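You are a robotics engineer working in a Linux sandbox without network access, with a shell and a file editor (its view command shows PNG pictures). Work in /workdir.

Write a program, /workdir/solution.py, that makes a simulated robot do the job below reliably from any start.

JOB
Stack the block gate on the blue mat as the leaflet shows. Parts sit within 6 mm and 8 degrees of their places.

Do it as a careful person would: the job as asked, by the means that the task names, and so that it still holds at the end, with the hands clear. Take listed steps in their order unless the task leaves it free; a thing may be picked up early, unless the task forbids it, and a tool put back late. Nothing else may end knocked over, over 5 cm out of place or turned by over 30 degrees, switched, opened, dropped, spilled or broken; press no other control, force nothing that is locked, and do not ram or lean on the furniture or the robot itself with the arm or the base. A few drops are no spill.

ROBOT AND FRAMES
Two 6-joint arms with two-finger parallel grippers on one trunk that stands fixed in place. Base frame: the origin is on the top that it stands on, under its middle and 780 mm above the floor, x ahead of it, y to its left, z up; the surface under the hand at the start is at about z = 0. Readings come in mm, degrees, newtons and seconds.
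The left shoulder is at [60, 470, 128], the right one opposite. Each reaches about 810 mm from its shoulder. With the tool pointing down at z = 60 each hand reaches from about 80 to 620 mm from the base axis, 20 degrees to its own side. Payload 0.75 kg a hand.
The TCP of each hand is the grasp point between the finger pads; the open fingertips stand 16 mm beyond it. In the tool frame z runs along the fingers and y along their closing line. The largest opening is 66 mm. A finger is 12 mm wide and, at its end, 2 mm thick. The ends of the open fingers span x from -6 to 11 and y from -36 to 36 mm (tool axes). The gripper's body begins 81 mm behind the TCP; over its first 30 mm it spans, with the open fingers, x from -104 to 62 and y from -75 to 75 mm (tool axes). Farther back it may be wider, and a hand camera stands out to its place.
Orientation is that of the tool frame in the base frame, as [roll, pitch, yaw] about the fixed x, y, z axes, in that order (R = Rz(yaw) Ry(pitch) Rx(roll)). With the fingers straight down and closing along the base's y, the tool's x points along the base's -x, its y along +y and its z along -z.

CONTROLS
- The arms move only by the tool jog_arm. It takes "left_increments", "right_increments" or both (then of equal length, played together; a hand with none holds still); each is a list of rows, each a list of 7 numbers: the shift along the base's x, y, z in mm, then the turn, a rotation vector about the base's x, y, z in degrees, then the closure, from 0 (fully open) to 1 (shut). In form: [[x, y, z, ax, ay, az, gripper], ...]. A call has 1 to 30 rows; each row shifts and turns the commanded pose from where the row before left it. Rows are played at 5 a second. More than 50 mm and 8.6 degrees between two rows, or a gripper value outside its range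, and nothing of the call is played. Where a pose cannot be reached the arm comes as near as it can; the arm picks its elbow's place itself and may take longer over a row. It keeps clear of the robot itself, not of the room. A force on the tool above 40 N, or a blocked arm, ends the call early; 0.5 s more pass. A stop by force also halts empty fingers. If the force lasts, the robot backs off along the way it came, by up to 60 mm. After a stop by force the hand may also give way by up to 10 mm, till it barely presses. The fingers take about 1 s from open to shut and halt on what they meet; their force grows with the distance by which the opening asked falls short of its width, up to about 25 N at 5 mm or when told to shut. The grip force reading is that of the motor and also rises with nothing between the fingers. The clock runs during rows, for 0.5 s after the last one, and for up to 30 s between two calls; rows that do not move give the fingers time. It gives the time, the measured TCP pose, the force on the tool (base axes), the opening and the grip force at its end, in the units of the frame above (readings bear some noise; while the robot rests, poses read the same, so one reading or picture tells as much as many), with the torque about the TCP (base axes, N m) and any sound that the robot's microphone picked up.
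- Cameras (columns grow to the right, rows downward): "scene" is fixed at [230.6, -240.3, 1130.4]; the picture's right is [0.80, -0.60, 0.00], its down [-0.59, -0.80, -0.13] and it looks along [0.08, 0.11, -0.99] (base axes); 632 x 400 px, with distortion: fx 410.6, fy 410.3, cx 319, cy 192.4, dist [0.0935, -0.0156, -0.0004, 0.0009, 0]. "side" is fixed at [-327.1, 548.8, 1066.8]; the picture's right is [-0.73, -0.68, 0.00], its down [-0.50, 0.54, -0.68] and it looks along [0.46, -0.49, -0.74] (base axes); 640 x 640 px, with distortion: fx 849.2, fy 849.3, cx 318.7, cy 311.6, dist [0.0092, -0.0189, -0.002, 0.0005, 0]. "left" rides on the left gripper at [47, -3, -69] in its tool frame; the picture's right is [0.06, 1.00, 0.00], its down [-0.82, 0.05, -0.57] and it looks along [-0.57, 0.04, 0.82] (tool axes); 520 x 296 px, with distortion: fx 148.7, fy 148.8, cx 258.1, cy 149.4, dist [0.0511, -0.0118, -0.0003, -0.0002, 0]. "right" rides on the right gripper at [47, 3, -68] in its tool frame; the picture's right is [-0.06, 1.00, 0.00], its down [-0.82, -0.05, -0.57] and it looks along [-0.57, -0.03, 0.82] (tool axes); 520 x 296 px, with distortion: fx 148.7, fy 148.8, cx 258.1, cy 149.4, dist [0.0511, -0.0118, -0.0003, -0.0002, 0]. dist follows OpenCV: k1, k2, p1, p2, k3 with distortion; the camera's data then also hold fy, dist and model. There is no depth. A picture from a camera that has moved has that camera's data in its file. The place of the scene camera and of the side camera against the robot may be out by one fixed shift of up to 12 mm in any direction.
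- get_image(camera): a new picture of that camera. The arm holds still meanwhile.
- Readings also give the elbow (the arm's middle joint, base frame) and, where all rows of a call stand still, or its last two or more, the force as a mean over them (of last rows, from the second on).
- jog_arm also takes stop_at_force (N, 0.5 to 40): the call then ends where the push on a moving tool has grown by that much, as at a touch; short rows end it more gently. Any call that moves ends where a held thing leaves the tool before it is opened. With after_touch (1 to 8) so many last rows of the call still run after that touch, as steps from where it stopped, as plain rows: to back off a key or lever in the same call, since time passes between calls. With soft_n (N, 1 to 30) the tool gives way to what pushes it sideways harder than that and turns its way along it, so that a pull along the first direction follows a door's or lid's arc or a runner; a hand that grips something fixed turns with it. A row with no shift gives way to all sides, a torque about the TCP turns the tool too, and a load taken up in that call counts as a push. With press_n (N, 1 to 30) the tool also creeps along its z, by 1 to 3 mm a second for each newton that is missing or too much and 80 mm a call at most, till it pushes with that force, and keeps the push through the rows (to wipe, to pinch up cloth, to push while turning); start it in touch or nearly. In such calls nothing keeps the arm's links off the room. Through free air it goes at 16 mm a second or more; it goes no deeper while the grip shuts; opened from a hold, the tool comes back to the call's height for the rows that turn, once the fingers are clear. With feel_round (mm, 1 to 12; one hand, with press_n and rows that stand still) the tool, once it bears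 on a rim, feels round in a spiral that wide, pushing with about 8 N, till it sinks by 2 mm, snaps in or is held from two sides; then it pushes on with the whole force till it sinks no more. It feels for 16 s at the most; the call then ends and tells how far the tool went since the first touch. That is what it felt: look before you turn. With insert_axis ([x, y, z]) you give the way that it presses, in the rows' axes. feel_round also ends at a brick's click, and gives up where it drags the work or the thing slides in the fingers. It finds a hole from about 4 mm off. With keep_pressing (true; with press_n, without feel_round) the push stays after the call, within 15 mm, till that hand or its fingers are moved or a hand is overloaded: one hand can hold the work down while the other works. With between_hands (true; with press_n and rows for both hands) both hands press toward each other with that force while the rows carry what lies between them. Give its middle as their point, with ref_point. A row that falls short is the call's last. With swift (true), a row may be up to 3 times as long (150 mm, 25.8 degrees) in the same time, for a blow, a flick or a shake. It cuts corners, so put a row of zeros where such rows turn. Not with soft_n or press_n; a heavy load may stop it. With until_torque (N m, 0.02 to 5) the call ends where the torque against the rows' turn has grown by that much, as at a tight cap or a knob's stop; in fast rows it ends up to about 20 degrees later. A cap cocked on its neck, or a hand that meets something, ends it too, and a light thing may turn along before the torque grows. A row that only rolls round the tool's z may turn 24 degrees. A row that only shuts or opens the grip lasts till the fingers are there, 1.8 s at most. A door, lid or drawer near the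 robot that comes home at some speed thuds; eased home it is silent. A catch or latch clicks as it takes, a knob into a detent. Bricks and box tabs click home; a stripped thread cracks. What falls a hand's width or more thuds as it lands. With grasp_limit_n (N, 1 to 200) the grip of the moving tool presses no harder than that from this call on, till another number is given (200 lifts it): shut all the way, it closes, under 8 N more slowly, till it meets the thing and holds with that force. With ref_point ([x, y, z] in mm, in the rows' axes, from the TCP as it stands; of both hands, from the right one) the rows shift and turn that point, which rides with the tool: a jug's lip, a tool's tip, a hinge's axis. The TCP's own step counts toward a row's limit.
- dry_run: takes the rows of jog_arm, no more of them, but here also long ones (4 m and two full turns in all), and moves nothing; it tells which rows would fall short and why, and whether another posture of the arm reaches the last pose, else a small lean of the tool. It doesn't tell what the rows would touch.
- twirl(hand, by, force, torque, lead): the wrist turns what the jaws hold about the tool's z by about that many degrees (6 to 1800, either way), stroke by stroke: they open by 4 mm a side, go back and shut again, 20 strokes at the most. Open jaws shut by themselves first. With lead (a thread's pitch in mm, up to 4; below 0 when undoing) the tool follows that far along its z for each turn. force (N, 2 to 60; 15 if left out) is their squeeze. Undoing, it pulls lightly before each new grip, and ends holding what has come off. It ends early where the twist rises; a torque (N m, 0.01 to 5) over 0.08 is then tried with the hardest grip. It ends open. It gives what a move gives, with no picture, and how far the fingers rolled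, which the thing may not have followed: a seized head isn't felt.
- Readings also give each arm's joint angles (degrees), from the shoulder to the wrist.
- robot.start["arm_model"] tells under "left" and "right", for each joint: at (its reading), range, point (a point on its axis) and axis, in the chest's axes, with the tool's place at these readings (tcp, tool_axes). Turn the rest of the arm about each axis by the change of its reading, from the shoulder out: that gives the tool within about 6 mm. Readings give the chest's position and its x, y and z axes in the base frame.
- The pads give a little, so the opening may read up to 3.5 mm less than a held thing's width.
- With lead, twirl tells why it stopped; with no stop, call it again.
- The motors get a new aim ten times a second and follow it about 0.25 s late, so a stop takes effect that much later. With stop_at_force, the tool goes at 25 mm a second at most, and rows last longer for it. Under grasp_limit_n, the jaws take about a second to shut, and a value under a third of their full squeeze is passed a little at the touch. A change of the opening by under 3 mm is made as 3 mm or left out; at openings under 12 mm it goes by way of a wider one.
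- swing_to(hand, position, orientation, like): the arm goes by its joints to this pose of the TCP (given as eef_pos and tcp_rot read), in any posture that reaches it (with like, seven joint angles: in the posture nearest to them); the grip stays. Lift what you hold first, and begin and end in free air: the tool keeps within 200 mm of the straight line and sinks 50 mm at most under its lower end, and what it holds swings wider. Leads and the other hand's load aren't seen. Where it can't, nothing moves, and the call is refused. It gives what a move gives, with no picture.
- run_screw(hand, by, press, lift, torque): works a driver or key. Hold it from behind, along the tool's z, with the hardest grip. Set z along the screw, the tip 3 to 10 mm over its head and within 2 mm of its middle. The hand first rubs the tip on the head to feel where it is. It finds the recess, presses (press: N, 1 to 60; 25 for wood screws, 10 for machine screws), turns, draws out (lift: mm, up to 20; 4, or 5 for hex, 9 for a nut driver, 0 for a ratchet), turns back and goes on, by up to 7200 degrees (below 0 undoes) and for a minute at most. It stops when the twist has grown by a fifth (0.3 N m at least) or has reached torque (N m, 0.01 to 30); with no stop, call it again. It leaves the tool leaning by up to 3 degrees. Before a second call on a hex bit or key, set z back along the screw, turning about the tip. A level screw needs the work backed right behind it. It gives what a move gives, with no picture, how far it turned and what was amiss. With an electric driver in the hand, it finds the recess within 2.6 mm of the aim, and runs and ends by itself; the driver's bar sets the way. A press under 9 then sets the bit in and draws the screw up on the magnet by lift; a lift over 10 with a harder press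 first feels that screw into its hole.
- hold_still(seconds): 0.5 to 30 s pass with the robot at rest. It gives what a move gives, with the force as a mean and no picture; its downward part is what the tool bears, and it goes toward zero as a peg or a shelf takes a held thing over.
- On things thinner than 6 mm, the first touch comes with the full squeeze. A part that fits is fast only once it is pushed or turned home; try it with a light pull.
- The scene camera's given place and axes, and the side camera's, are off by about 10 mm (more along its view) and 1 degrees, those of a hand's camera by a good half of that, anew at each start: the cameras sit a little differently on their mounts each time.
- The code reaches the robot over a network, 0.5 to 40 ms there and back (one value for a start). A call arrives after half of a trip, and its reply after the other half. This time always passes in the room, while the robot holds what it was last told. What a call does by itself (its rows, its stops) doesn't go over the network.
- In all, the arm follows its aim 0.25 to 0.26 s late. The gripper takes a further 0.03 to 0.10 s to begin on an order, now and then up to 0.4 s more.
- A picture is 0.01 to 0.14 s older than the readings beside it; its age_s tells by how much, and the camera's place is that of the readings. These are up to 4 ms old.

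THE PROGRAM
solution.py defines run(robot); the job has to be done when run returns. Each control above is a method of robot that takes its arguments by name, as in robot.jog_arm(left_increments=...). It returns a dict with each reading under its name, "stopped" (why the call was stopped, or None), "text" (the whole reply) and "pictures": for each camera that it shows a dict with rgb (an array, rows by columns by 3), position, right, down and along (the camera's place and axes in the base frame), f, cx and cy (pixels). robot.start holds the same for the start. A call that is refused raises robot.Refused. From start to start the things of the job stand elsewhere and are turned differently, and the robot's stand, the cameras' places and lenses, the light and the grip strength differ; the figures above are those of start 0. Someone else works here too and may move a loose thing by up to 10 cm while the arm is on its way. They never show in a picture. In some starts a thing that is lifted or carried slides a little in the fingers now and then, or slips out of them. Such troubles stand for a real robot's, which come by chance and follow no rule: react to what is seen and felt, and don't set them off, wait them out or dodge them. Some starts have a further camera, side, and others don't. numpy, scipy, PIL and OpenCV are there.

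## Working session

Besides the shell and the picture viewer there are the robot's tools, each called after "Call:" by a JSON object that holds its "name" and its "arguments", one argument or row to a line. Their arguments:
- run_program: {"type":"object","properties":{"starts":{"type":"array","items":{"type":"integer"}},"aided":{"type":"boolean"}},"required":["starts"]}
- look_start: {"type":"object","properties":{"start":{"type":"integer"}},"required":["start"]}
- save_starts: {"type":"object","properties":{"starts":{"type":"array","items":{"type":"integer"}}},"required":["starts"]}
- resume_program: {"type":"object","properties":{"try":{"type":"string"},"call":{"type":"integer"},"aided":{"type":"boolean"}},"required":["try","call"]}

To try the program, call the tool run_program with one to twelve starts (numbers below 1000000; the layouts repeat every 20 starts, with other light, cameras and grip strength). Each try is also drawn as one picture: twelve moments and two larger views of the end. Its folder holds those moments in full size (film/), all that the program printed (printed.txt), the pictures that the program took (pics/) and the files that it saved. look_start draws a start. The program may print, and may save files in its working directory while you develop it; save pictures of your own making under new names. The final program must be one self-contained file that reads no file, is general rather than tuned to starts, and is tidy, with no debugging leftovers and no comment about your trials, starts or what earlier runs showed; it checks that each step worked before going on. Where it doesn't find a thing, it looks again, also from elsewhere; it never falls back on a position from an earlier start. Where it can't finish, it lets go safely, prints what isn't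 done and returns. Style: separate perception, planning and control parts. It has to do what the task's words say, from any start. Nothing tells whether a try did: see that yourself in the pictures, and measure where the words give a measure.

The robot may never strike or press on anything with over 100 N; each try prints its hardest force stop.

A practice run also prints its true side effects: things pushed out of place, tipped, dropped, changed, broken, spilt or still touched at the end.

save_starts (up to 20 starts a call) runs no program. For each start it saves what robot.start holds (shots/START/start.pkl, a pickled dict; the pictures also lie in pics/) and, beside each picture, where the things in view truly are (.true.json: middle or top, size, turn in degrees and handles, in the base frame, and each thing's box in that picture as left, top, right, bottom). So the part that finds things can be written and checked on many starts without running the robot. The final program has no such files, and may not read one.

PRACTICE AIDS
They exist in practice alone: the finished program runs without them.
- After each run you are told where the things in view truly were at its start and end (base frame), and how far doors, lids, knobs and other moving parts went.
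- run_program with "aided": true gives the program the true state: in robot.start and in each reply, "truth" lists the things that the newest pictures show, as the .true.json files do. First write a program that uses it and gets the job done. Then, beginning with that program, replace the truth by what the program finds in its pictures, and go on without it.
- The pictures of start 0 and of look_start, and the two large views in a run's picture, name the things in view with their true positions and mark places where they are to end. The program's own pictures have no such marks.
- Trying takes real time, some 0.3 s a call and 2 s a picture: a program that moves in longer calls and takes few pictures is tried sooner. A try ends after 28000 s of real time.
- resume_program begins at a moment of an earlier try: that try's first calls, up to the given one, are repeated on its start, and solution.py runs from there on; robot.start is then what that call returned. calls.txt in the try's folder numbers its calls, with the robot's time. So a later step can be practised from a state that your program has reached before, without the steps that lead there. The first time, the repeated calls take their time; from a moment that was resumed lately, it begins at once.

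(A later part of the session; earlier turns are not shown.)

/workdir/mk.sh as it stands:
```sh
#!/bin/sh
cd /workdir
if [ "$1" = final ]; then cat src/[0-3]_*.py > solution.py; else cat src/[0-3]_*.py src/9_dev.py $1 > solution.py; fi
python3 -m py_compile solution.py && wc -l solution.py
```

Call:
{"name": "run_program", "arguments": {
  "starts": [4012,4003,4009,4016],
  "aided": true
}}

```text
start 4012: the program ran to its end; ended at 546 s after 387 calls; force stops 0; side effects: none; picture: runs/016_start4012/film.png
truly, at the start (base frame, mm): green block middle [293.0, -2.0, 15.0], turned 175.0 degrees; purple block middle [406.0, -345.0, 15.0], turned -170.0 degrees; purple block middle [379.0, -229.0, 15.0], turned 163.0 degrees; green block middle [286.0, 328.0, 15.0], turned -151.0 degrees; green block middle [540.0, -349.0, 15.0], turned -170.0 degrees; long blue block middle [561.0, -130.0, 30.0], turned -162.0 degrees; long blue block middle [341.0, 209.0, 30.0], turned 152.0 degrees; long blue block middle [467.0, -151.0, 30.0], turned -138.0 degrees; long red block middle [300.0, -409.0, 15.0], turned -171.0 degrees; long red block middle [351.0, -318.0, 15.0], turned 170.0 degrees; green block middle [255.0, 222.0, 15.0], turned 180.0 degrees; purple block middle [255.0, 177.0, 15.0], turned -178.0 degrees; purple block middle [265.0, 273.0, 15.0], turned 164.0 degrees; green block middle [164.0, 181.0, 15.0], turned -178.0 degrees; long orange block middle [301.0, -152.0, 15.0], turned -179.0 degrees; round peg middle [415.0, 235.0, 30.0], turned 180.0 degrees
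truly, at the end (base frame, mm): green block middle [294.0, -2.0, 15.0], turned 175.0 degrees; purple block middle [289.0, -49.0, 135.0], turned -5.0 degrees; purple block middle [290.0, -49.0, 15.0], turned -95.0 degrees; green block middle [293.0, -2.0, 165.0], turned 85.0 degrees; green block middle [286.0, -81.0, 15.0], turned -95.0 degrees; long blue block middle [289.0, -49.0, 60.0], turned -95.0 degrees; long blue block middle [297.0, 45.0, 60.0], turned 86.0 degrees; long blue block middle [293.0, -2.0, 60.0], turned -95.0 degrees; long red block middle [296.0, 30.0, 105.0], turned 176.0 degrees; long red block middle [291.0, -34.0, 105.0], turned -5.0 degrees; green block middle [300.0, 76.0, 15.0], turned 175.0 degrees; purple block middle [298.0, 44.0, 15.0], turned 175.0 degrees; purple block middle [297.0, 43.0, 135.0], turned 176.0 degrees; green block middle [294.0, -3.0, 135.0], turned -95.0 degrees; block scale tare button middle [199.0, 415.0, 19.0], slid to -0.0 (shut 0.0, open 2.0); round peg middle [415.0, 300.0, 30.0], turned 180.0 degrees
truly, parts that move: block scale tare button slides from 0 (shut) to 2 (open) mm: -0 at the start, -0 to -0 on the way, -0 at the end
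#slip 189 blue [ 333. -137.  112.]
Trying again: left the tool
#slip 335 purple [ 284. -143.  155.]
Trying again: left the tool
The gate is stacked.

start 4003: the program ran to its end; ended at 476 s after 362 calls; force stops 0; side effects: none; picture: runs/016_start4003/film.png
truly, at the start (base frame, mm): green block middle [277.0, 16.0, 15.0], turned 169.0 degrees; purple block middle [434.0, -328.0, 15.0], turned 170.0 degrees; purple block middle [467.0, -261.0, 15.0], turned 165.0 degrees; green block middle [280.0, 311.0, 15.0], turned -179.0 degrees; green block middle [513.0, -365.0, 15.0], turned -155.0 degrees; long blue block middle [585.0, -256.0, 30.0], turned -150.0 degrees; long blue block middle [321.0, 239.0, 30.0], turned 174.0 degrees; long blue block middle [379.0, -105.0, 30.0], turned -155.0 degrees; long red block middle [301.0, -435.0, 15.0], turned -148.0 degrees; long red block middle [372.0, -336.0, 15.0], turned -155.0 degrees; green block middle [263.0, 243.0, 15.0], turned 174.0 degrees; purple block middle [259.0, 199.0, 15.0], turned 176.0 degrees; purple block middle [205.0, 320.0, 15.0], turned 171.0 degrees; green block middle [190.0, 231.0, 15.0], turned -161.0 degrees; long orange block middle [301.0, -152.0, 15.0], turned -179.0 degrees; sorting tray middle [570.0, 25.0, 16.0], turned 178.0 degrees
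truly, at the end (base frame, mm): green block middle [277.0, 16.0, 15.0], turned 169.0 degrees; purple block middle [269.0, -30.0, 135.0], turned -11.0 degrees; purple block middle [268.0, -30.0, 15.0], turned 168.0 degrees; green block middle [277.0, 16.0, 165.0], turned 169.0 degrees; green block middle [262.0, -62.0, 15.0], turned -11.0 degrees; long blue block middle [268.0, -30.0, 60.0], turned -101.0 degrees; long blue block middle [287.0, 62.0, 60.0], turned 79.0 degrees; long blue block middle [277.0, 16.0, 60.0], turned -102.0 degrees; long red block middle [284.0, 47.0, 105.0], turned 169.0 degrees; long red block middle [271.0, -16.0, 105.0], turned 169.0 degrees; green block middle [277.0, 15.0, 135.0], turned 169.0 degrees; purple block middle [286.0, 61.0, 15.0], turned 169.0 degrees; purple block middle [287.0, 61.0, 135.0], turned 79.0 degrees; green block middle [295.0, 93.0, 15.0], turned 169.0 degrees; block scale tare button middle [199.0, 415.0, 19.0], slid to -0.0 (shut 0.0, open 2.0); round peg middle [415.0, 300.0, 30.0], turned 180.0 degrees
truly, parts that move: block scale tare button slides from 0 (shut) to 2 (open) mm: -0 at the start, -0 to -0 on the way, -0 at the end
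#slip 150 blue [286.  77.  77.]
Trying again: left the tool
#slip 310 purple [ 251. -125.  156.]
Trying again: left the tool
The gate is stacked.

start 4009: the program ran to its end; ended at 438 s after 310 calls; force stops 0; side effects: none; picture: runs/016_start4009/film.png
truly, at the start (base frame, mm): green block middle [298.0, 31.0, 15.0], turned 175.0 degrees; purple block middle [494.0, -216.0, 15.0], turned -156.0 degrees; purple block middle [481.0, -301.0, 15.0], turned 146.0 degrees; green block middle [342.0, 203.0, 15.0], turned 153.0 degrees; green block middle [436.0, -368.0, 15.0], turned 168.0 degrees; long blue block middle [557.0, -246.0, 30.0], turned 180.0 degrees; long blue block middle [311.0, 296.0, 30.0], turned 180.0 degrees; long blue block middle [424.0, -167.0, 30.0], turned -139.0 degrees; long red block middle [349.0, -355.0, 15.0], turned 170.0 degrees; long red block middle [277.0, -316.0, 15.0], turned -165.0 degrees; green block middle [259.0, 255.0, 15.0], turned -180.0 degrees; purple block middle [260.0, 210.0, 15.0], turned -178.0 degrees; purple block middle [255.0, 317.0, 15.0], turned -174.0 degrees; green block middle [164.0, 223.0, 15.0], turned -176.0 degrees; long orange block middle [301.0, -152.0, 15.0], turned -179.0 degrees; round peg middle [415.0, 300.0, 30.0], turned 180.0 degrees
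truly, at the end (base frame, mm): green block middle [298.0, 31.0, 15.0], turned 175.0 degrees; purple block middle [494.0, -216.0, 15.0], turned -156.0 degrees; purple block middle [295.0, -14.0, 15.0], turned 176.0 degrees; green block middle [304.0, 109.0, 15.0], turned 85.0 degrees; green block middle [293.0, -47.0, 15.0], turned -95.0 degrees; long blue block middle [295.0, -11.0, 60.0], turned -97.0 degrees; long blue block middle [302.0, 76.0, 60.0], turned 86.0 degrees; long blue block middle [298.0, 30.0, 60.0], turned -95.0 degrees; long red block middle [265.0, -174.0, 15.0], turned 120.0 degrees; long red block middle [301.0, 63.0, 105.0], turned -5.0 degrees; green block middle [259.0, 255.0, 15.0], turned -180.0 degrees; purple block middle [302.0, 78.0, 15.0], turned 175.0 degrees; purple block middle [255.0, 317.0, 15.0], turned -174.0 degrees; green block middle [164.0, 223.0, 15.0], turned -176.0 degrees; block scale tare button middle [199.0, 415.0, 19.0], slid to -0.0 (shut 0.0, open 2.0); round peg middle [415.0, 300.0, 30.0], turned 180.0 degrees
truly, parts that move: block scale tare button slides from 0 (shut) to 2 (open) mm: -0 at the start, -0 to -0 on the way, -0 at the end
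#slip 146 blue [306.  96.  76.]
Trying again: left the tool
#slip 246 red [293. -54. 145.]
Trying again: left the tool
Not done: the red block -31 mm along the row and 105 mm up, the green block 0 mm along the row and 135 mm up, the purple block 46 mm along the row and 135 mm up, the purple block -46 mm along the row and 135 mm up, the green block 0 mm along the row and 165 mm up

start 4016: the program ran to its end; ended at 536 s after 400 calls; force stops 0; side effects: none; picture: runs/016_start4016/film.png
truly, at the start (base frame, mm): green block middle [319.0, 4.0, 15.0], turned -179.0 degrees; purple block middle [576.0, -349.0, 15.0], turned 164.0 degrees; purple block middle [437.0, -334.0, 15.0], turned -176.0 degrees; green block middle [365.0, 269.0, 15.0], turned 176.0 degrees; green block middle [494.0, -386.0, 15.0], turned -144.0 degrees; long blue block middle [502.0, -167.0, 30.0], turned 167.0 degrees; long blue block middle [351.0, 206.0, 30.0], turned 162.0 degrees; long blue block middle [406.0, -136.0, 30.0], turned 173.0 degrees; long red block middle [364.0, -377.0, 15.0], turned -153.0 degrees; long red block middle [303.0, -239.0, 15.0], turned -175.0 degrees; green block middle [257.0, 223.0, 15.0], turned -174.0 degrees; purple block middle [263.0, 179.0, 15.0], turned -172.0 degrees; purple block middle [204.0, 324.0, 15.0], turned 174.0 degrees; green block middle [286.0, 272.0, 15.0], turned 171.0 degrees; round peg middle [415.0, 235.0, 30.0], turned 180.0 degrees; round peg middle [415.0, 300.0, 30.0], turned 180.0 degrees
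truly, at the end (base frame, mm): green block middle [319.0, 4.0, 15.0], turned -179.0 degrees; purple block middle [319.0, -43.0, 135.0], turned -89.0 degrees; purple block middle [319.0, -43.0, 15.0], turned -90.0 degrees; green block middle [319.0, 5.0, 165.0], turned 91.0 degrees; green block middle [318.0, -75.0, 15.0], turned 1.0 degrees; long blue block middle [321.0, -43.0, 60.0], turned 1.0 degrees; long blue block middle [319.0, 51.0, 60.0], turned 91.0 degrees; long blue block middle [320.0, 3.0, 60.0], turned -179.0 degrees; long red block middle [319.0, -29.0, 105.0], turned 1.0 degrees; long red block middle [318.0, 33.0, 105.0], turned -178.0 degrees; green block middle [317.0, 84.0, 15.0], turned -179.0 degrees; purple block middle [318.0, 50.0, 15.0], turned -179.0 degrees; purple block middle [318.0, 51.0, 135.0], turned -179.0 degrees; green block middle [319.0, 4.0, 135.0], turned -178.0 degrees; block scale tare button middle [199.0, 415.0, 19.0], slid to -0.0 (shut 0.0, open 2.0); round peg middle [415.0, 300.0, 30.0], turned 180.0 degrees
truly, parts that move: block scale tare button slides from 0 (shut) to 2 (open) mm: -0 at the start, -0 to -0 on the way, -0 at the end
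#slip 184 blue [ 316. -136.  110.]
Trying again: left the tool
#slip 267 red [316.  33. 112.]
Trying again: left the tool
The gate is stacked.
```

View /workdir/runs/016_start4009/film.png

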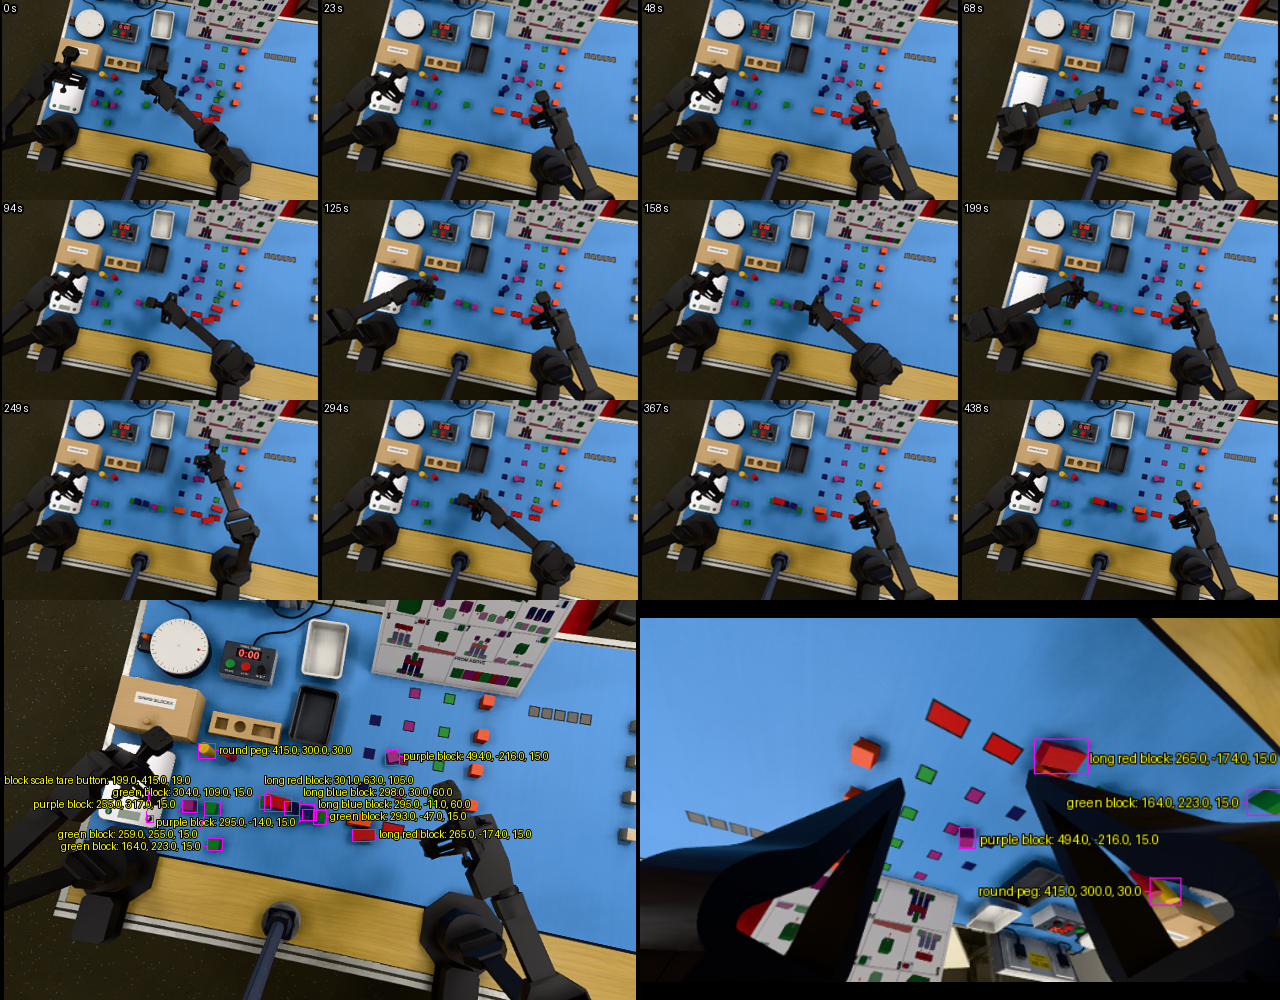

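```bash
cd /workdir; export OMP_NUM_THREADS=1 OPENBLAS_NUM_THREADS=1; cat tmp/pk.py; python3 tmp/pk.py 016_start4009 240 2>&1 | tail -40; ls runs/016_start4009/pics | tail -22
```

```text
import pickle,sys,numpy as np
L,E,T=pickle.load(open(sys.argv[1]+'/log.pkl','rb'));a=int(sys.argv[2]);b=int(sys.argv[3]) if len(sys.argv)>3 else 9999
f=lambda p:'(%d,%d,%d)%d°'%(*p[:3,3].round(),np.degrees(np.arctan2(p[1,0],p[0,0])))
prev=None;last=None
for n,name,e in E:
    if name=='take_in':
        cur=[(c,h,p) for c,h,p,held,*_ in e['blocks'] if not held]
        if prev is not None and a<=n<=b:
            near=lambda x,S:any(x[0]==y[0] and np.linalg.norm(x[2][:3,3]-y[2][:3,3])<7 for y in S)
            ch=['-'+x[0][0]+f(x[2]) for x in prev if not near(x,cur)]+['+'+x[0][0]+f(x[2]) for x in cur if not near(x,prev)]
            if ch:print(' ',n,e['side'][0],*ch)
        prev=cur
    elif a<=n<=b and name=='pick':print(n,'PICK',e['side'][0],'cost %.0f'%e['cost'],e['slot'])
Traceback (most recent call last):
  File "/workdir/tmp/pk.py", line 2, in <module>
    L,E,T=pickle.load(open(sys.argv[1]+'/log.pkl','rb'));a=int(sys.argv[2]);b=int(sys.argv[3]) if len(sys.argv)>3 else 9999
                      ~~~~^^^^^^^^^^^^^^^^^^^^^^^^^^^^^
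FileNotFoundError: [Errno 2] No such file or directory: '016_start4009/log.pkl'
320_right.json
320_right.png
323_right.json
323_right.png
325_right.json
325_right.png
330_right.json
330_right.png
333_left.json
333_left.png
337_right.json
337_right.png
340_left.json
340_left.png
342_left.json
342_left.png
344_left.json
344_left.png
347_right.json
347_right.png
350_right.json
350_right.png
```

```bash
cd /workdir; export OMP_NUM_THREADS=1 OPENBLAS_NUM_THREADS=1; python3 tmp/pk.py runs/016_start4009 240 2>&1 | tail -40; python3 - <<'E'
import pickle,numpy as np
L,E,T=pickle.load(open('runs/016_start4009/log.pkl','rb'))
e=[x for x in E if x[1]=='take_in'][-1][2]
for c,h,p,held,ins,hue in e['blocks']: print(c,h,p[:3,3].round(),round(np.degrees(np.arctan2(p[1,0],p[0,0]))),round(hue,3))
print(len(L),[x[0] for x in E if x[1]=='take_in' and x[0]>240])
E
ls runs/016_start4009/pics/*.png | tail -32 | xargs -n1 basename | tr '\n' ' '
```

```text
  243 r -r(352,-353,15)170°
243 PICK r cost 38 [  0. -31. 105.]
  252 r -g(294,-47,15)-4° +g(283,-45,15)-3°
  258 r -o(304,-150,15)0° +o(302,-137,30)0°
  266 r +r(268,-173,15)13°
  272 r -o(302,-137,30)0° +o(308,-156,15)0°
  281 r -g(283,-45,15)-3°
281 PICK r cost 21 [  0. -78.  15.]
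  292 r +g(295,-46,15)-4°
green (15, 15, 15) [166. 224.  15.] 4 80.0
green (15, 15, 15) [261. 255.  15.] 0 72.0
purple (15, 15, 15) [257. 317.  15.] 7 -2.615
green (15, 15, 15) [301.  32.  15.] -5 74.0
purple (15, 15, 15) [ 497. -213.   15.] 24 -2.516
other (15, 15, 15) [ 603. -445.   15.] -1 0.205
other (15, 15, 15) [ 404. -443.   15.] 1 0.204
other (15, 15, 15) [ 503. -443.   15.] -1 0.185
purple (15, 15, 15) [304.  79.  15.] -5 -2.346
purple (15, 15, 15) [297. -15.  15.] -4 -2.273
green (15, 15, 15) [307. 110.  15.] -4 62.0
blue (15, 15, 30) [304.  77.  60.] -4 -60.0
blue (15, 15, 30) [301.  31.  60.] -4 -63.0
blue (15, 15, 30) [297. -12.  60.] -6 -51.0
red (15, 30, 15) [303.  64. 105.] -4 0.006
red (15, 30, 15) [ 268. -173.   15.] 13 0.003
other (15, 30, 15) [ 307. -156.   15.] 0 0.223
green (15, 15, 15) [295. -46.  15.] -5 76.0
311 [243, 245, 252, 255, 258, 261, 264, 266, 269, 272, 275, 277, 281, 283, 285, 287, 292, 295, 298, 301, 303, 305, 308, 310]
248_right.png 252_right.png 256_right.png 258_right.png 261_right.png 267_right.png 271_right.png 273_right.png 277_right.png 279_right.png 287_right.png 290_left.png 293_right.png 297_left.png 300_right.png 302_right.png 305_left.png 309_right.png 312_right.png 314_right.png 318_right.png 320_right.png 323_right.png 325_right.png 330_right.png 333_left.png 337_right.png 340_left.png 342_left.png 344_left.png 347_right.png 350_right.png 
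```

```bash
cd /workdir; ./mk.sh final; awk 'length>108' solution.py; python3 -m pyflakes solution.py 2>&1 | head; python3 - <<'E'
import ast,re,collections
s=open('solution.py').read()
t=ast.parse(s)
names=collections.Counter(re.findall(r'[A-Za-z_]\w*',s))
for n in ast.walk(t):
    if isinstance(n,(ast.FunctionDef,ast.ClassDef)) and names[n.name]<2: print('unused def',n.name)
    if isinstance(n,ast.Name) and isinstance(n.ctx,ast.Store) and names[n.id]<2: print('unused name',n.id,n.lineno)
    if isinstance(n,ast.Attribute) and isinstance(n.ctx,ast.Store) and names[n.attr]<2: print('unused attr',n.attr,n.lineno)
E
grep -n "pickle\|open(\|truth" solution.py; cp -r src src_017; md5sum solution.py
```

```text
1749 solution.py
python3.13: No module named pyflakes
unused def run
unused def __str__
unused name ROLL 101
6e1ec66e43280d501ccf79c98978bcbe  solution.py
```

Call:
{"name": "run_program", "arguments": {
  "starts": [5009,5010,5011,5014,5016,5017,5004,5012,5015,5019,5000,5001]
}}

```text
start 5009: the program ran to its end; ended at 468 s after 350 calls; force stops 0; side effects: none; picture: runs/017_start5009/film.png
truly, at the start (base frame, mm): green block middle [298.0, 31.0, 15.0], turned 175.0 degrees; purple block middle [494.0, -216.0, 15.0], turned -156.0 degrees; purple block middle [481.0, -301.0, 15.0], turned 146.0 degrees; green block middle [342.0, 203.0, 15.0], turned 153.0 degrees; green block middle [436.0, -368.0, 15.0], turned 168.0 degrees; long blue block middle [557.0, -246.0, 30.0], turned 180.0 degrees; long blue block middle [311.0, 296.0, 30.0], turned 180.0 degrees; long blue block middle [424.0, -167.0, 30.0], turned -139.0 degrees; long red block middle [349.0, -355.0, 15.0], turned 170.0 degrees; long red block middle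 [277.0, -316.0, 15.0], turned -165.0 degrees; green block middle [259.0, 255.0, 15.0], turned -180.0 degrees; purple block middle [260.0, 210.0, 15.0], turned -178.0 degrees; purple block middle [255.0, 317.0, 15.0], turned -174.0 degrees; green block middle [164.0, 223.0, 15.0], turned -176.0 degrees; orange block middle [400.0, -446.0, 15.0], turned -179.0 degrees; orange block middle [500.0, -446.0, 15.0], turned 179.0 degrees
truly, at the end (base frame, mm): green block middle [299.0, 31.0, 15.0], turned 175.0 degrees; purple block middle [295.0, -16.0, 135.0], turned -96.0 degrees; purple block middle [294.0, -16.0, 15.0], turned 175.0 degrees; green block middle [305.0, 109.0, 15.0], turned 85.0 degrees; green block middle [292.0, -49.0, 15.0], turned -95.0 degrees; long blue block middle [294.0, -15.0, 60.0], turned -95.0 degrees; long blue block middle [302.0, 78.0, 60.0], turned 86.0 degrees; long blue block middle [299.0, 30.0, 60.0], turned -96.0 degrees; long red block middle [295.0, -2.0, 105.0], turned 175.0 degrees; long red block middle [300.0, 62.0, 105.0], turned -4.0 degrees; green block middle [298.0, 30.0, 135.0], turned 175.0 degrees; purple block middle [303.0, 77.0, 15.0], turned 175.0 degrees; purple block middle [303.0, 76.0, 135.0], turned 175.0 degrees; green block middle [298.0, 30.0, 165.0], turned -95.0 degrees; block scale tare button middle [199.0, 415.0, 19.0], slid to -0.0 (shut 0.0, open 2.0); round peg middle [415.0, 300.0, 30.0], turned 180.0 degrees
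truly, parts that move: block scale tare button slides from 0 (shut) to 2 (open) mm: -0 at the start, -0 to -0 on the way, -0 at the end
The gate is stacked.

start 5010: the program ran to its end; ended at 439 s after 321 calls; force stops 0; side effects: none; picture: runs/017_start5010/film.png
truly, at the start (base frame, mm): green block middle [333.0, 31.0, 15.0], turned -179.0 degrees; purple block middle [588.0, -345.0, 15.0], turned 178.0 degrees; purple block middle [498.0, -238.0, 15.0], turned 144.0 degrees; green block middle [330.0, 317.0, 15.0], turned -162.0 degrees; green block middle [486.0, -372.0, 15.0], turned -173.0 degrees; long blue block middle [599.0, -239.0, 30.0], turned 160.0 degrees; long blue block middle [356.0, 164.0, 30.0], turned -144.0 degrees; long blue block middle [398.0, -194.0, 30.0], turned -160.0 degrees; long red block middle [362.0, -333.0, 15.0], turned 155.0 degrees; long red block middle [244.0, -282.0, 15.0], turned -153.0 degrees; green block middle [271.0, 250.0, 15.0], turned -174.0 degrees; purple block middle [276.0, 206.0, 15.0], turned -172.0 degrees; purple block middle [163.0, 196.0, 15.0], turned -151.0 degrees; green block middle [199.0, 260.0, 15.0], turned -150.0 degrees; round peg middle [415.0, 235.0, 30.0], turned -180.0 degrees; round peg middle [415.0, 300.0, 30.0], turned -180.0 degrees
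truly, at the end (base frame, mm): green block middle [333.0, 31.0, 15.0], turned -179.0 degrees; purple block middle [333.0, -16.0, 135.0], turned -90.0 degrees; purple block middle [333.0, -16.0, 15.0], turned -179.0 degrees; green block middle [333.0, 30.0, 135.0], turned -179.0 degrees; green block middle [335.0, -48.0, 15.0], turned -179.0 degrees; long blue block middle [333.0, -16.0, 60.0], turned -89.0 degrees; long blue block middle [332.0, 76.0, 60.0], turned -179.0 degrees; long blue block middle [333.0, 31.0, 60.0], turned -180.0 degrees; long red block middle [333.0, -1.0, 105.0], turned -179.0 degrees; long red block middle [332.0, 62.0, 105.0], turned 1.0 degrees; green block middle [332.0, 110.0, 15.0], turned -179.0 degrees; purple block middle [332.0, 77.0, 15.0], turned -179.0 degrees; purple block middle [332.0, 76.0, 135.0], turned 90.0 degrees; green block middle [333.0, 31.0, 165.0], turned -179.0 degrees; block scale tare button middle [199.0, 415.0, 19.0], slid to -0.0 (shut 0.0, open 2.0); round peg middle [415.0, 300.0, 30.0], turned -180.0 degrees
truly, parts that move: block scale tare button slides from 0 (shut) to 2 (open) mm: -0 at the start, -0 to -0 on the way, -0 at the end
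The gate is stacked.

start 5011: the program ran to its end; ended at 444 s after 341 calls; force stops 0; side effects: none; picture: runs/017_start5011/film.png
truly, at the start (base frame, mm): green block middle [319.0, -5.0, 15.0], turned 175.0 degrees; purple block middle [495.0, -283.0, 15.0], turned -158.0 degrees; purple block middle [385.0, -343.0, 15.0], turned 179.0 degrees; green block middle [310.0, 317.0, 15.0], turned 176.0 degrees; green block middle [530.0, -368.0, 15.0], turned 162.0 degrees; long blue block middle [458.0, -108.0, 30.0], turned 178.0 degrees; long blue block middle [356.0, 226.0, 30.0], turned -161.0 degrees; long blue block middle [387.0, -118.0, 30.0], turned -142.0 degrees; long red block middle [264.0, -388.0, 15.0], turned -148.0 degrees; long red block middle [302.0, -267.0, 15.0], turned 169.0 degrees; green block middle [279.0, 219.0, 15.0], turned -180.0 degrees; purple block middle [280.0, 175.0, 15.0], turned -178.0 degrees; purple block middle [209.0, 194.0, 15.0], turned -163.0 degrees; green block middle [168.0, 273.0, 15.0], turned 157.0 degrees; long orange block middle [301.0, -152.0, 15.0], turned -179.0 degrees; round peg middle [415.0, 300.0, 30.0], turned 180.0 degrees
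truly, at the end (base frame, mm): green block middle [319.0, -5.0, 15.0], turned 175.0 degrees; purple block middle [316.0, -51.0, 135.0], turned 176.0 degrees; purple block middle [315.0, -51.0, 15.0], turned -94.0 degrees; green block middle [325.0, 74.0, 15.0], turned 86.0 degrees; green block middle [313.0, -84.0, 15.0], turned -94.0 degrees; long blue block middle [315.0, -51.0, 60.0], turned 176.0 degrees; long blue block middle [322.0, 41.0, 60.0], turned 86.0 degrees; long blue block middle [319.0, -5.0, 60.0], turned -94.0 degrees; long red block middle [316.0, -37.0, 105.0], turned -4.0 degrees; long red block middle [321.0, 26.0, 105.0], turned 176.0 degrees; green block middle [318.0, -4.0, 135.0], turned 176.0 degrees; purple block middle [322.0, 41.0, 15.0], turned 175.0 degrees; purple block middle [323.0, 40.0, 135.0], turned 176.0 degrees; green block middle [318.0, -4.0, 165.0], turned 86.0 degrees; block scale tare button middle [199.0, 415.0, 19.0], slid to -0.0 (shut 0.0, open 2.0); round peg middle [415.0, 300.0, 30.0], turned 180.0 degrees
truly, parts that move: block scale tare button slides from 0 (shut) to 2 (open) mm: -0 at the start, -0 to -0 on the way, -0 at the end
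The gate is stacked.

start 5014: the program ran to its end; ended at 441 s after 332 calls; force stops 0; side effects: none; picture: runs/017_start5014/film.png
truly, at the start (base frame, mm): green block middle [295.0, 4.0, 15.0], turned 176.0 degrees; purple block middle [370.0, -340.0, 15.0], turned 143.0 degrees; purple block middle [376.0, -208.0, 15.0], turned -149.0 degrees; green block middle [285.0, 291.0, 15.0], turned -170.0 degrees; green block middle [451.0, -366.0, 15.0], turned -144.0 degrees; long blue block middle [594.0, -241.0, 30.0], turned -170.0 degrees; long blue block middle [350.0, 279.0, 30.0], turned -164.0 degrees; long blue block middle [526.0, -161.0, 30.0], turned -174.0 degrees; long red block middle [329.0, -470.0, 15.0], turned -164.0 degrees; long red block middle [286.0, -331.0, 15.0], turned 169.0 degrees; green block middle [252.0, 227.0, 15.0], turned -179.0 degrees; purple block middle [254.0, 183.0, 15.0], turned -177.0 degrees; purple block middle [203.0, 330.0, 15.0], turned -155.0 degrees; green block middle [162.0, 164.0, 15.0], turned -150.0 degrees; long orange block middle [301.0, -152.0, 15.0], turned -179.0 degrees; round peg middle [415.0, 235.0, 30.0], turned 180.0 degrees
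truly, at the end (base frame, mm): green block middle [295.0, 4.0, 15.0], turned 176.0 degrees; purple block middle [292.0, -43.0, 135.0], turned -94.0 degrees; purple block middle [292.0, -42.0, 15.0], turned -94.0 degrees; green block middle [294.0, 4.0, 135.0], turned 86.0 degrees; green block middle [290.0, -76.0, 15.0], turned -94.0 degrees; long blue block middle [292.0, -42.0, 60.0], turned -94.0 degrees; long blue block middle [297.0, 51.0, 60.0], turned 86.0 degrees; long blue block middle [296.0, 3.0, 60.0], turned -94.0 degrees; long red block middle [298.0, 35.0, 105.0], turned 176.0 degrees; long red block middle [293.0, -29.0, 105.0], turned 176.0 degrees; green block middle [300.0, 83.0, 15.0], turned 176.0 degrees; purple block middle [299.0, 51.0, 15.0], turned 176.0 degrees; purple block middle [298.0, 50.0, 135.0], turned 176.0 degrees; green block middle [295.0, 4.0, 165.0], turned -93.0 degrees; block scale tare button middle [199.0, 415.0, 19.0], slid to -0.0 (shut 0.0, open 2.0); round peg middle [415.0, 300.0, 30.0], turned 180.0 degrees
truly, parts that move: block scale tare button slides from 0 (shut) to 2 (open) mm: -0 at the start, -0 to -0 on the way, -0 at the end
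The gate is stacked.

start 5016: the program ran to its end; ended at 455 s after 343 calls; force stops 0; side effects: none; picture: runs/017_start5016/film.png
truly, at the start (base frame, mm): green block middle [319.0, 4.0, 15.0], turned -179.0 degrees; purple block middle [576.0, -349.0, 15.0], turned 164.0 degrees; purple block middle [437.0, -334.0, 15.0], turned -176.0 degrees; green block middle [365.0, 269.0, 15.0], turned 176.0 degrees; green block middle [494.0, -386.0, 15.0], turned -144.0 degrees; long blue block middle [502.0, -167.0, 30.0], turned 167.0 degrees; long blue block middle [351.0, 206.0, 30.0], turned 162.0 degrees; long blue block middle [406.0, -136.0, 30.0], turned 173.0 degrees; long red block middle [364.0, -377.0, 15.0], turned -153.0 degrees; long red block middle [303.0, -239.0, 15.0], turned -175.0 degrees; green block middle [257.0, 223.0, 15.0], turned -174.0 degrees; purple block middle [263.0, 179.0, 15.0], turned -172.0 degrees; purple block middle [204.0, 324.0, 15.0], turned 174.0 degrees; green block middle [286.0, 272.0, 15.0], turned 171.0 degrees; round peg middle [415.0, 300.0, 30.0], turned 180.0 degrees; round peg middle [415.0, 235.0, 30.0], turned 180.0 degrees
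truly, at the end (base frame, mm): green block middle [319.0, 4.0, 15.0], turned -179.0 degrees; purple block middle [320.0, -42.0, 135.0], turned -89.0 degrees; purple block middle [320.0, -43.0, 15.0], turned -89.0 degrees; green block middle [319.0, 3.0, 165.0], turned 91.0 degrees; green block middle [321.0, -76.0, 15.0], turned 1.0 degrees; long blue block middle [320.0, -43.0, 60.0], turned -179.0 degrees; long blue block middle [318.0, 49.0, 60.0], turned 91.0 degrees; long blue block middle [319.0, 3.0, 60.0], turned -179.0 degrees; long red block middle [320.0, -29.0, 105.0], turned 1.0 degrees; long red block middle [319.0, 35.0, 105.0], turned -178.0 degrees; green block middle [318.0, 83.0, 15.0], turned -179.0 degrees; purple block middle [318.0, 49.0, 15.0], turned -179.0 degrees; purple block middle [318.0, 49.0, 135.0], turned -179.0 degrees; green block middle [319.0, 4.0, 135.0], turned -179.0 degrees; block scale tare button middle [199.0, 415.0, 19.0], slid to -0.0 (shut 0.0, open 2.0); round peg middle [415.0, 300.0, 30.0], turned 180.0 degrees
truly, parts that move: block scale tare button slides from 0 (shut) to 2 (open) mm: -0 at the start, -0 to -0 on the way, -0 at the end
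The gate is stacked.

start 5017: the program ran to its end; ended at 440 s after 328 calls; force stops 0; side effects: none; picture: runs/017_start5017/film.png
truly, at the start (base frame, mm): green block middle [321.0, 8.0, 15.0], turned 176.0 degrees; purple block middle [504.0, -241.0, 15.0], turned -156.0 degrees; purple block middle [481.0, -346.0, 15.0], turned 168.0 degrees; green block middle [340.0, 317.0, 15.0], turned -166.0 degrees; green block middle [534.0, -370.0, 15.0], turned -162.0 degrees; long blue block middle [468.0, -168.0, 30.0], turned -158.0 degrees; long blue block middle [339.0, 177.0, 30.0], turned -142.0 degrees; long blue block middle [371.0, -182.0, 30.0], turned -159.0 degrees; long red block middle [407.0, -338.0, 15.0], turned -173.0 degrees; long red block middle [325.0, -281.0, 15.0], turned -153.0 degrees; green block middle [278.0, 232.0, 15.0], turned -179.0 degrees; purple block middle [279.0, 187.0, 15.0], turned -177.0 degrees; purple block middle [270.0, 327.0, 15.0], turned -151.0 degrees; green block middle [177.0, 194.0, 15.0], turned 159.0 degrees; long orange block middle [301.0, -152.0, 15.0], turned -179.0 degrees; round peg middle [415.0, 300.0, 30.0], turned 180.0 degrees
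truly, at the end (base frame, mm): green block middle [321.0, 8.0, 15.0], turned 176.0 degrees; purple block middle [319.0, -38.0, 15.0], turned -94.0 degrees; purple block middle [318.0, -38.0, 135.0], turned -94.0 degrees; green block middle [322.0, 9.0, 165.0], turned 86.0 degrees; green block middle [316.0, -71.0, 15.0], turned -94.0 degrees; long blue block middle [318.0, -38.0, 60.0], turned -94.0 degrees; long blue block middle [323.0, 55.0, 60.0], turned 176.0 degrees; long blue block middle [321.0, 8.0, 60.0], turned -94.0 degrees; long red block middle [323.0, 40.0, 105.0], turned 177.0 degrees; long red block middle [318.0, -25.0, 105.0], turned -4.0 degrees; green block middle [322.0, 8.0, 135.0], turned 176.0 degrees; purple block middle [324.0, 54.0, 135.0], turned 177.0 degrees; purple block middle [324.0, 54.0, 15.0], turned 177.0 degrees; green block middle [327.0, 87.0, 15.0], turned 86.0 degrees; block scale tare button middle [199.0, 415.0, 19.0], slid to -0.0 (shut 0.0, open 2.0); round peg middle [415.0, 300.0, 30.0], turned 180.0 degrees
truly, parts that move: block scale tare button slides from 0 (shut) to 2 (open) mm: -0 at the start, -0 to -0 on the way, -0 at the end
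The gate is stacked.

start 5004: the program ran to its end; ended at 416 s after 320 calls; force stops 0; side effects: none; picture: runs/017_start5004/film.png
truly, at the start (base frame, mm): green block middle [293.0, 13.0, 15.0], turned 173.0 degrees; purple block middle [457.0, -283.0, 15.0], turned -178.0 degrees; purple block middle [367.0, -230.0, 15.0], turned 172.0 degrees; green block middle [314.0, 184.0, 15.0], turned 173.0 degrees; green block middle [504.0, -317.0, 15.0], turned -178.0 degrees; long blue block middle [502.0, -167.0, 30.0], turned 151.0 degrees; long blue block middle [350.0, 298.0, 30.0], turned -166.0 degrees; long blue block middle [369.0, -114.0, 30.0], turned -149.0 degrees; long red block middle [405.0, -351.0, 15.0], turned 159.0 degrees; long red block middle [236.0, -270.0, 15.0], turned 175.0 degrees; green block middle [265.0, 239.0, 15.0], turned 177.0 degrees; purple block middle [264.0, 195.0, 15.0], turned 179.0 degrees; purple block middle [286.0, 300.0, 15.0], turned -169.0 degrees; green block middle [196.0, 264.0, 15.0], turned 170.0 degrees; long orange block middle [301.0, -152.0, 15.0], turned -179.0 degrees; round peg middle [415.0, 235.0, 30.0], turned 180.0 degrees
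truly, at the end (base frame, mm): green block middle [294.0, 13.0, 15.0], turned 173.0 degrees; purple block middle [288.0, -32.0, 135.0], turned -98.0 degrees; purple block middle [287.0, -32.0, 15.0], turned -98.0 degrees; green block middle [304.0, 92.0, 15.0], turned 83.0 degrees; green block middle [283.0, -65.0, 15.0], turned -98.0 degrees; long blue block middle [287.0, -33.0, 60.0], turned 173.0 degrees; long blue block middle [299.0, 59.0, 60.0], turned 83.0 degrees; long blue block middle [294.0, 13.0, 60.0], turned -97.0 degrees; long red block middle [298.0, 44.0, 105.0], turned 173.0 degrees; long red block middle [289.0, -19.0, 105.0], turned 172.0 degrees; green block middle [294.0, 14.0, 135.0], turned 173.0 degrees; purple block middle [300.0, 59.0, 135.0], turned 173.0 degrees; purple block middle [300.0, 59.0, 15.0], turned 82.0 degrees; green block middle [294.0, 14.0, 165.0], turned 173.0 degrees; block scale tare button middle [199.0, 415.0, 19.0], slid to -0.0 (shut 0.0, open 2.0); round peg middle [415.0, 300.0, 30.0], turned 180.0 degrees
truly, parts that move: block scale tare button slides from 0 (shut) to 2 (open) mm: -0 at the start, -0 to -0 on the way, -0 at the end
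The gate is stacked.

start 5012: the program ran to its end; ended at 442 s after 325 calls; force stops 0; side effects: none; picture: runs/017_start5012/film.png
truly, at the start (base frame, mm): green block middle [293.0, -2.0, 15.0], turned 175.0 degrees; purple block middle [406.0, -345.0, 15.0], turned -170.0 degrees; purple block middle [379.0, -229.0, 15.0], turned 163.0 degrees; green block middle [286.0, 328.0, 15.0], turned -151.0 degrees; green block middle [540.0, -349.0, 15.0], turned -170.0 degrees; long blue block middle [561.0, -130.0, 30.0], turned -162.0 degrees; long blue block middle [341.0, 209.0, 30.0], turned 152.0 degrees; long blue block middle [467.0, -151.0, 30.0], turned -138.0 degrees; long red block middle [300.0, -409.0, 15.0], turned -171.0 degrees; long red block middle [351.0, -318.0, 15.0], turned 170.0 degrees; green block middle [255.0, 222.0, 15.0], turned 180.0 degrees; purple block middle [255.0, 177.0, 15.0], turned -178.0 degrees; purple block middle [265.0, 273.0, 15.0], turned 164.0 degrees; green block middle [164.0, 181.0, 15.0], turned -178.0 degrees; round peg middle [415.0, 300.0, 30.0], turned 180.0 degrees; round peg middle [415.0, 235.0, 30.0], turned 180.0 degrees
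truly, at the end (base frame, mm): green block middle [294.0, -2.0, 15.0], turned 175.0 degrees; purple block middle [290.0, -49.0, 135.0], turned -95.0 degrees; purple block middle [290.0, -49.0, 15.0], turned -95.0 degrees; green block middle [293.0, -3.0, 165.0], turned 175.0 degrees; green block middle [287.0, -82.0, 15.0], turned -95.0 degrees; long blue block middle [290.0, -48.0, 60.0], turned -95.0 degrees; long blue block middle [297.0, 43.0, 60.0], turned 85.0 degrees; long blue block middle [293.0, -4.0, 60.0], turned -95.0 degrees; long red block middle [296.0, 29.0, 105.0], turned 175.0 degrees; long red block middle [291.0, -35.0, 105.0], turned -5.0 degrees; green block middle [300.0, 77.0, 15.0], turned 175.0 degrees; purple block middle [298.0, 43.0, 15.0], turned 175.0 degrees; purple block middle [297.0, 43.0, 135.0], turned 176.0 degrees; green block middle [294.0, -3.0, 135.0], turned 85.0 degrees; block scale tare button middle [199.0, 415.0, 19.0], slid to -0.0 (shut 0.0, open 2.0); round peg middle [415.0, 300.0, 30.0], turned 180.0 degrees
truly, parts that move: block scale tare button slides from 0 (shut) to 2 (open) mm: -0 at the start, -0 to -0 on the way, -0 at the end
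The gate is stacked.

start 5015: the program ran to its end; ended at 459 s after 347 calls; force stops 0; side effects: none; picture: runs/017_start5015/film.png
truly, at the start (base frame, mm): green block middle [272.0, 2.0, 15.0], turned 170.0 degrees; purple block middle [479.0, -234.0, 15.0], turned -161.0 degrees; purple block middle [410.0, -313.0, 15.0], turned 159.0 degrees; green block middle [326.0, 311.0, 15.0], turned 179.0 degrees; green block middle [532.0, -348.0, 15.0], turned 178.0 degrees; long blue block middle [480.0, -174.0, 30.0], turned 144.0 degrees; long blue block middle [324.0, 260.0, 30.0], turned -171.0 degrees; long blue block middle [422.0, -156.0, 30.0], turned -127.0 degrees; long red block middle [334.0, -346.0, 15.0], turned -155.0 degrees; long red block middle [238.0, -315.0, 15.0], turned 150.0 degrees; green block middle [255.0, 229.0, 15.0], turned 174.0 degrees; purple block middle [252.0, 184.0, 15.0], turned 176.0 degrees; purple block middle [191.0, 168.0, 15.0], turned -179.0 degrees; green block middle [259.0, 294.0, 15.0], turned -154.0 degrees; long orange block middle [301.0, -152.0, 15.0], turned -179.0 degrees; round peg middle [415.0, 235.0, 30.0], turned 180.0 degrees
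truly, at the end (base frame, mm): green block middle [272.0, 2.0, 15.0], turned 170.0 degrees; purple block middle [264.0, -43.0, 135.0], turned 169.0 degrees; purple block middle [264.0, -45.0, 15.0], turned 169.0 degrees; green block middle [286.0, 79.0, 15.0], turned 170.0 degrees; green block middle [258.0, -76.0, 15.0], turned -100.0 degrees; long blue block middle [263.0, -44.0, 60.0], turned 169.0 degrees; long blue block middle [282.0, 49.0, 60.0], turned 170.0 degrees; long blue block middle [272.0, 1.0, 60.0], turned -10.0 degrees; long red block middle [279.0, 32.0, 105.0], turned -10.0 degrees; long red block middle [267.0, -30.0, 105.0], turned 169.0 degrees; green block middle [272.0, 1.0, 135.0], turned 170.0 degrees; purple block middle [280.0, 47.0, 135.0], turned 170.0 degrees; purple block middle [281.0, 49.0, 15.0], turned 80.0 degrees; green block middle [271.0, 2.0, 165.0], turned 169.0 degrees; block scale tare button middle [199.0, 415.0, 19.0], slid to -0.0 (shut 0.0, open 2.0); round peg middle [415.0, 300.0, 30.0], turned 180.0 degrees
truly, parts that move: block scale tare button slides from 0 (shut) to 2 (open) mm: -0 at the start, -0 to -0 on the way, -0 at the end
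The gate is stacked.

start 5019: the program ran to its end; ended at 430 s after 324 calls; force stops 0; side effects: none; picture: runs/017_start5019/film.png
truly, at the start (base frame, mm): green block middle [322.0, 20.0, 15.0], turned -178.0 degrees; purple block middle [501.0, -348.0, 15.0], turned -170.0 degrees; purple block middle [438.0, -269.0, 15.0], turned 169.0 degrees; green block middle [356.0, 222.0, 15.0], turned -178.0 degrees; green block middle [430.0, -330.0, 15.0], turned 160.0 degrees; long blue block middle [561.0, -245.0, 30.0], turned 148.0 degrees; long blue block middle [337.0, 294.0, 30.0], turned -150.0 degrees; long blue block middle [394.0, -112.0, 30.0], turned -167.0 degrees; long red block middle [343.0, -348.0, 15.0], turned 163.0 degrees; long red block middle [253.0, -331.0, 15.0], turned -141.0 degrees; green block middle [257.0, 239.0, 15.0], turned -173.0 degrees; purple block middle [263.0, 195.0, 15.0], turned -171.0 degrees; purple block middle [237.0, 307.0, 15.0], turned -172.0 degrees; green block middle [201.0, 190.0, 15.0], turned -162.0 degrees; round peg middle [415.0, 235.0, 30.0], turned 180.0 degrees; round peg middle [415.0, 300.0, 30.0], turned 180.0 degrees
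truly, at the end (base frame, mm): green block middle [322.0, 20.0, 15.0], turned -178.0 degrees; purple block middle [324.0, -27.0, 15.0], turned -89.0 degrees; purple block middle [323.0, -26.0, 135.0], turned -89.0 degrees; green block middle [322.0, 19.0, 135.0], turned 92.0 degrees; green block middle [325.0, -59.0, 15.0], turned -178.0 degrees; long blue block middle [324.0, -26.0, 60.0], turned -88.0 degrees; long blue block middle [321.0, 66.0, 60.0], turned -179.0 degrees; long blue block middle [321.0, 20.0, 60.0], turned -89.0 degrees; long red block middle [323.0, -12.0, 105.0], turned -179.0 degrees; long red block middle [322.0, 51.0, 105.0], turned 2.0 degrees; green block middle [320.0, 99.0, 15.0], turned -178.0 degrees; purple block middle [320.0, 66.0, 135.0], turned 91.0 degrees; purple block middle [321.0, 66.0, 15.0], turned -179.0 degrees; green block middle [322.0, 20.0, 165.0], turned -178.0 degrees; block scale tare button middle [199.0, 415.0, 19.0], slid to -0.0 (shut 0.0, open 2.0); round peg middle [415.0, 300.0, 30.0], turned 180.0 degrees
truly, parts that move: block scale tare button slides from 0 (shut) to 2 (open) mm: -0 at the start, -0 to -0 on the way, -0 at the end
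The gate is stacked.

start 5000: the program ran to its end; ended at 454 s after 344 calls; force stops 0; side effects: none; picture: runs/017_start5000/film.png
truly, at the start (base frame, mm): green block middle [322.0, 3.0, 15.0], turned -180.0 degrees; purple block middle [519.0, -261.0, 15.0], turned -167.0 degrees; purple block middle [414.0, -372.0, 15.0], turned -160.0 degrees; green block middle [282.0, 283.0, 15.0], turned -168.0 degrees; green block middle [470.0, -359.0, 15.0], turned -180.0 degrees; long blue block middle [420.0, -95.0, 30.0], turned 170.0 degrees; long blue block middle [348.0, 243.0, 30.0], turned 168.0 degrees; long blue block middle [487.0, -166.0, 30.0], turned 179.0 degrees; long red block middle [294.0, -382.0, 15.0], turned 178.0 degrees; long red block middle [240.0, -254.0, 15.0], turned 174.0 degrees; green block middle [263.0, 223.0, 15.0], turned -175.0 degrees; purple block middle [268.0, 178.0, 15.0], turned -173.0 degrees; purple block middle [199.0, 328.0, 15.0], turned 153.0 degrees; green block middle [202.0, 239.0, 15.0], turned -169.0 degrees; round peg middle [415.0, 300.0, 30.0], turned 180.0 degrees; round peg middle [415.0, 235.0, 30.0], turned 180.0 degrees
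truly, at the end (base frame, mm): green block middle [322.0, 3.0, 15.0], turned -180.0 degrees; purple block middle [322.0, -44.0, 15.0], turned -90.0 degrees; purple block middle [323.0, -44.0, 135.0], turned -90.0 degrees; green block middle [323.0, 3.0, 165.0], turned 91.0 degrees; green block middle [323.0, -76.0, 15.0], turned -90.0 degrees; long blue block middle [322.0, 3.0, 60.0], turned -180.0 degrees; long blue block middle [321.0, 50.0, 60.0], turned 91.0 degrees; long blue block middle [323.0, -43.0, 60.0], turned -90.0 degrees; long red block middle [321.0, 33.0, 105.0], turned -179.0 degrees; long red block middle [322.0, -30.0, 105.0], turned -179.0 degrees; green block middle [323.0, 2.0, 135.0], turned -179.0 degrees; purple block middle [322.0, 49.0, 15.0], turned -180.0 degrees; purple block middle [322.0, 48.0, 135.0], turned 90.0 degrees; green block middle [322.0, 82.0, 15.0], turned 90.0 degrees; block scale tare button middle [199.0, 415.0, 19.0], slid to -0.0 (shut 0.0, open 2.0); round peg middle [415.0, 300.0, 30.0], turned 180.0 degrees
truly, parts that move: block scale tare button slides from 0 (shut) to 2 (open) mm: -0 at the start, -0 to -0 on the way, -0 at the end
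Trying again: the block can no longer be set down there
The gate is stacked.

start 5001: the program ran to its end; ended at 435 s after 322 calls; force stops 0; side effects: none; picture: runs/017_start5001/film.png
truly, at the start (base frame, mm): green block middle [312.0, 31.0, 15.0], turned 177.0 degrees; purple block middle [462.0, -328.0, 15.0], turned 151.0 degrees; purple block middle [396.0, -315.0, 15.0], turned -161.0 degrees; green block middle [321.0, 212.0, 15.0], turned -153.0 degrees; green block middle [532.0, -322.0, 15.0], turned 177.0 degrees; long blue block middle [511.0, -160.0, 30.0], turned -155.0 degrees; long blue block middle [340.0, 278.0, 30.0], turned 159.0 degrees; long blue block middle [374.0, -174.0, 30.0], turned -144.0 degrees; long red block middle [318.0, -335.0, 15.0], turned -166.0 degrees; long red block middle [436.0, -171.0, 15.0], turned -157.0 degrees; green block middle [265.0, 254.0, 15.0], turned -178.0 degrees; purple block middle [267.0, 210.0, 15.0], turned -176.0 degrees; purple block middle [165.0, 309.0, 15.0], turned -143.0 degrees; green block middle [169.0, 251.0, 15.0], turned -174.0 degrees; orange block middle [400.0, -446.0, 15.0], turned -179.0 degrees; orange block middle [500.0, -446.0, 15.0], turned 179.0 degrees
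truly, at the end (base frame, mm): green block middle [312.0, 32.0, 15.0], turned 177.0 degrees; purple block middle [309.0, -15.0, 15.0], turned -93.0 degrees; purple block middle [309.0, -15.0, 135.0], turned 177.0 degrees; green block middle [315.0, 110.0, 15.0], turned 88.0 degrees; green block middle [307.0, -47.0, 15.0], turned -93.0 degrees; long blue block middle [310.0, -14.0, 60.0], turned -93.0 degrees; long blue block middle [314.0, 77.0, 60.0], turned 87.0 degrees; long blue block middle [312.0, 32.0, 60.0], turned -93.0 degrees; long red block middle [311.0, 0.0, 105.0], turned 177.0 degrees; long red block middle [313.0, 63.0, 105.0], turned 177.0 degrees; green block middle [311.0, 31.0, 135.0], turned 177.0 degrees; purple block middle [314.0, 78.0, 135.0], turned 177.0 degrees; purple block middle [314.0, 78.0, 15.0], turned 177.0 degrees; green block middle [312.0, 32.0, 165.0], turned 87.0 degrees; round peg middle [415.0, 300.0, 30.0], turned -180.0 degrees; block scale middle [285.0, 470.0, 9.0], turned -90.0 degrees
truly, parts that move: block scale tare button slides from 0 (shut) to 2 (open) mm: -0 at the start, -0 to -0 on the way, -0 at the end
The gate is stacked.
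```

```bash
cd /workdir; ls runs/017_start5000 runs/017_start5000/film | head -40; ls runs/017_start5000/pics | grep -v "left\|right" | head; grep -rl "truly" runs/017_start5000 | head; head -5 runs/017_start5000/calls.txt; cat runs/017_start5000/printed.txt
```

```text
runs/017_start5000:
calls.txt
film
film.png
pics
printed.txt
solution.py

runs/017_start5000/film:
00_0s.png
01_24s.png
02_49s.png
03_72s.png
04_96s.png
05_126s.png
06_150s.png
07_188s.png
08_234s.png
09_293s.png
10_367s.png
11_454s.png
000_scene.json
000_scene.png
000_side.json
000_side.png
1 1.2 s jog_arm
2 1.9 s swing_to
3 4.0 s jog_arm
4 5.2 s jog_arm
5 5.9 s swing_to
Trying again: the block can no longer be set down there
The gate is stacked.
```

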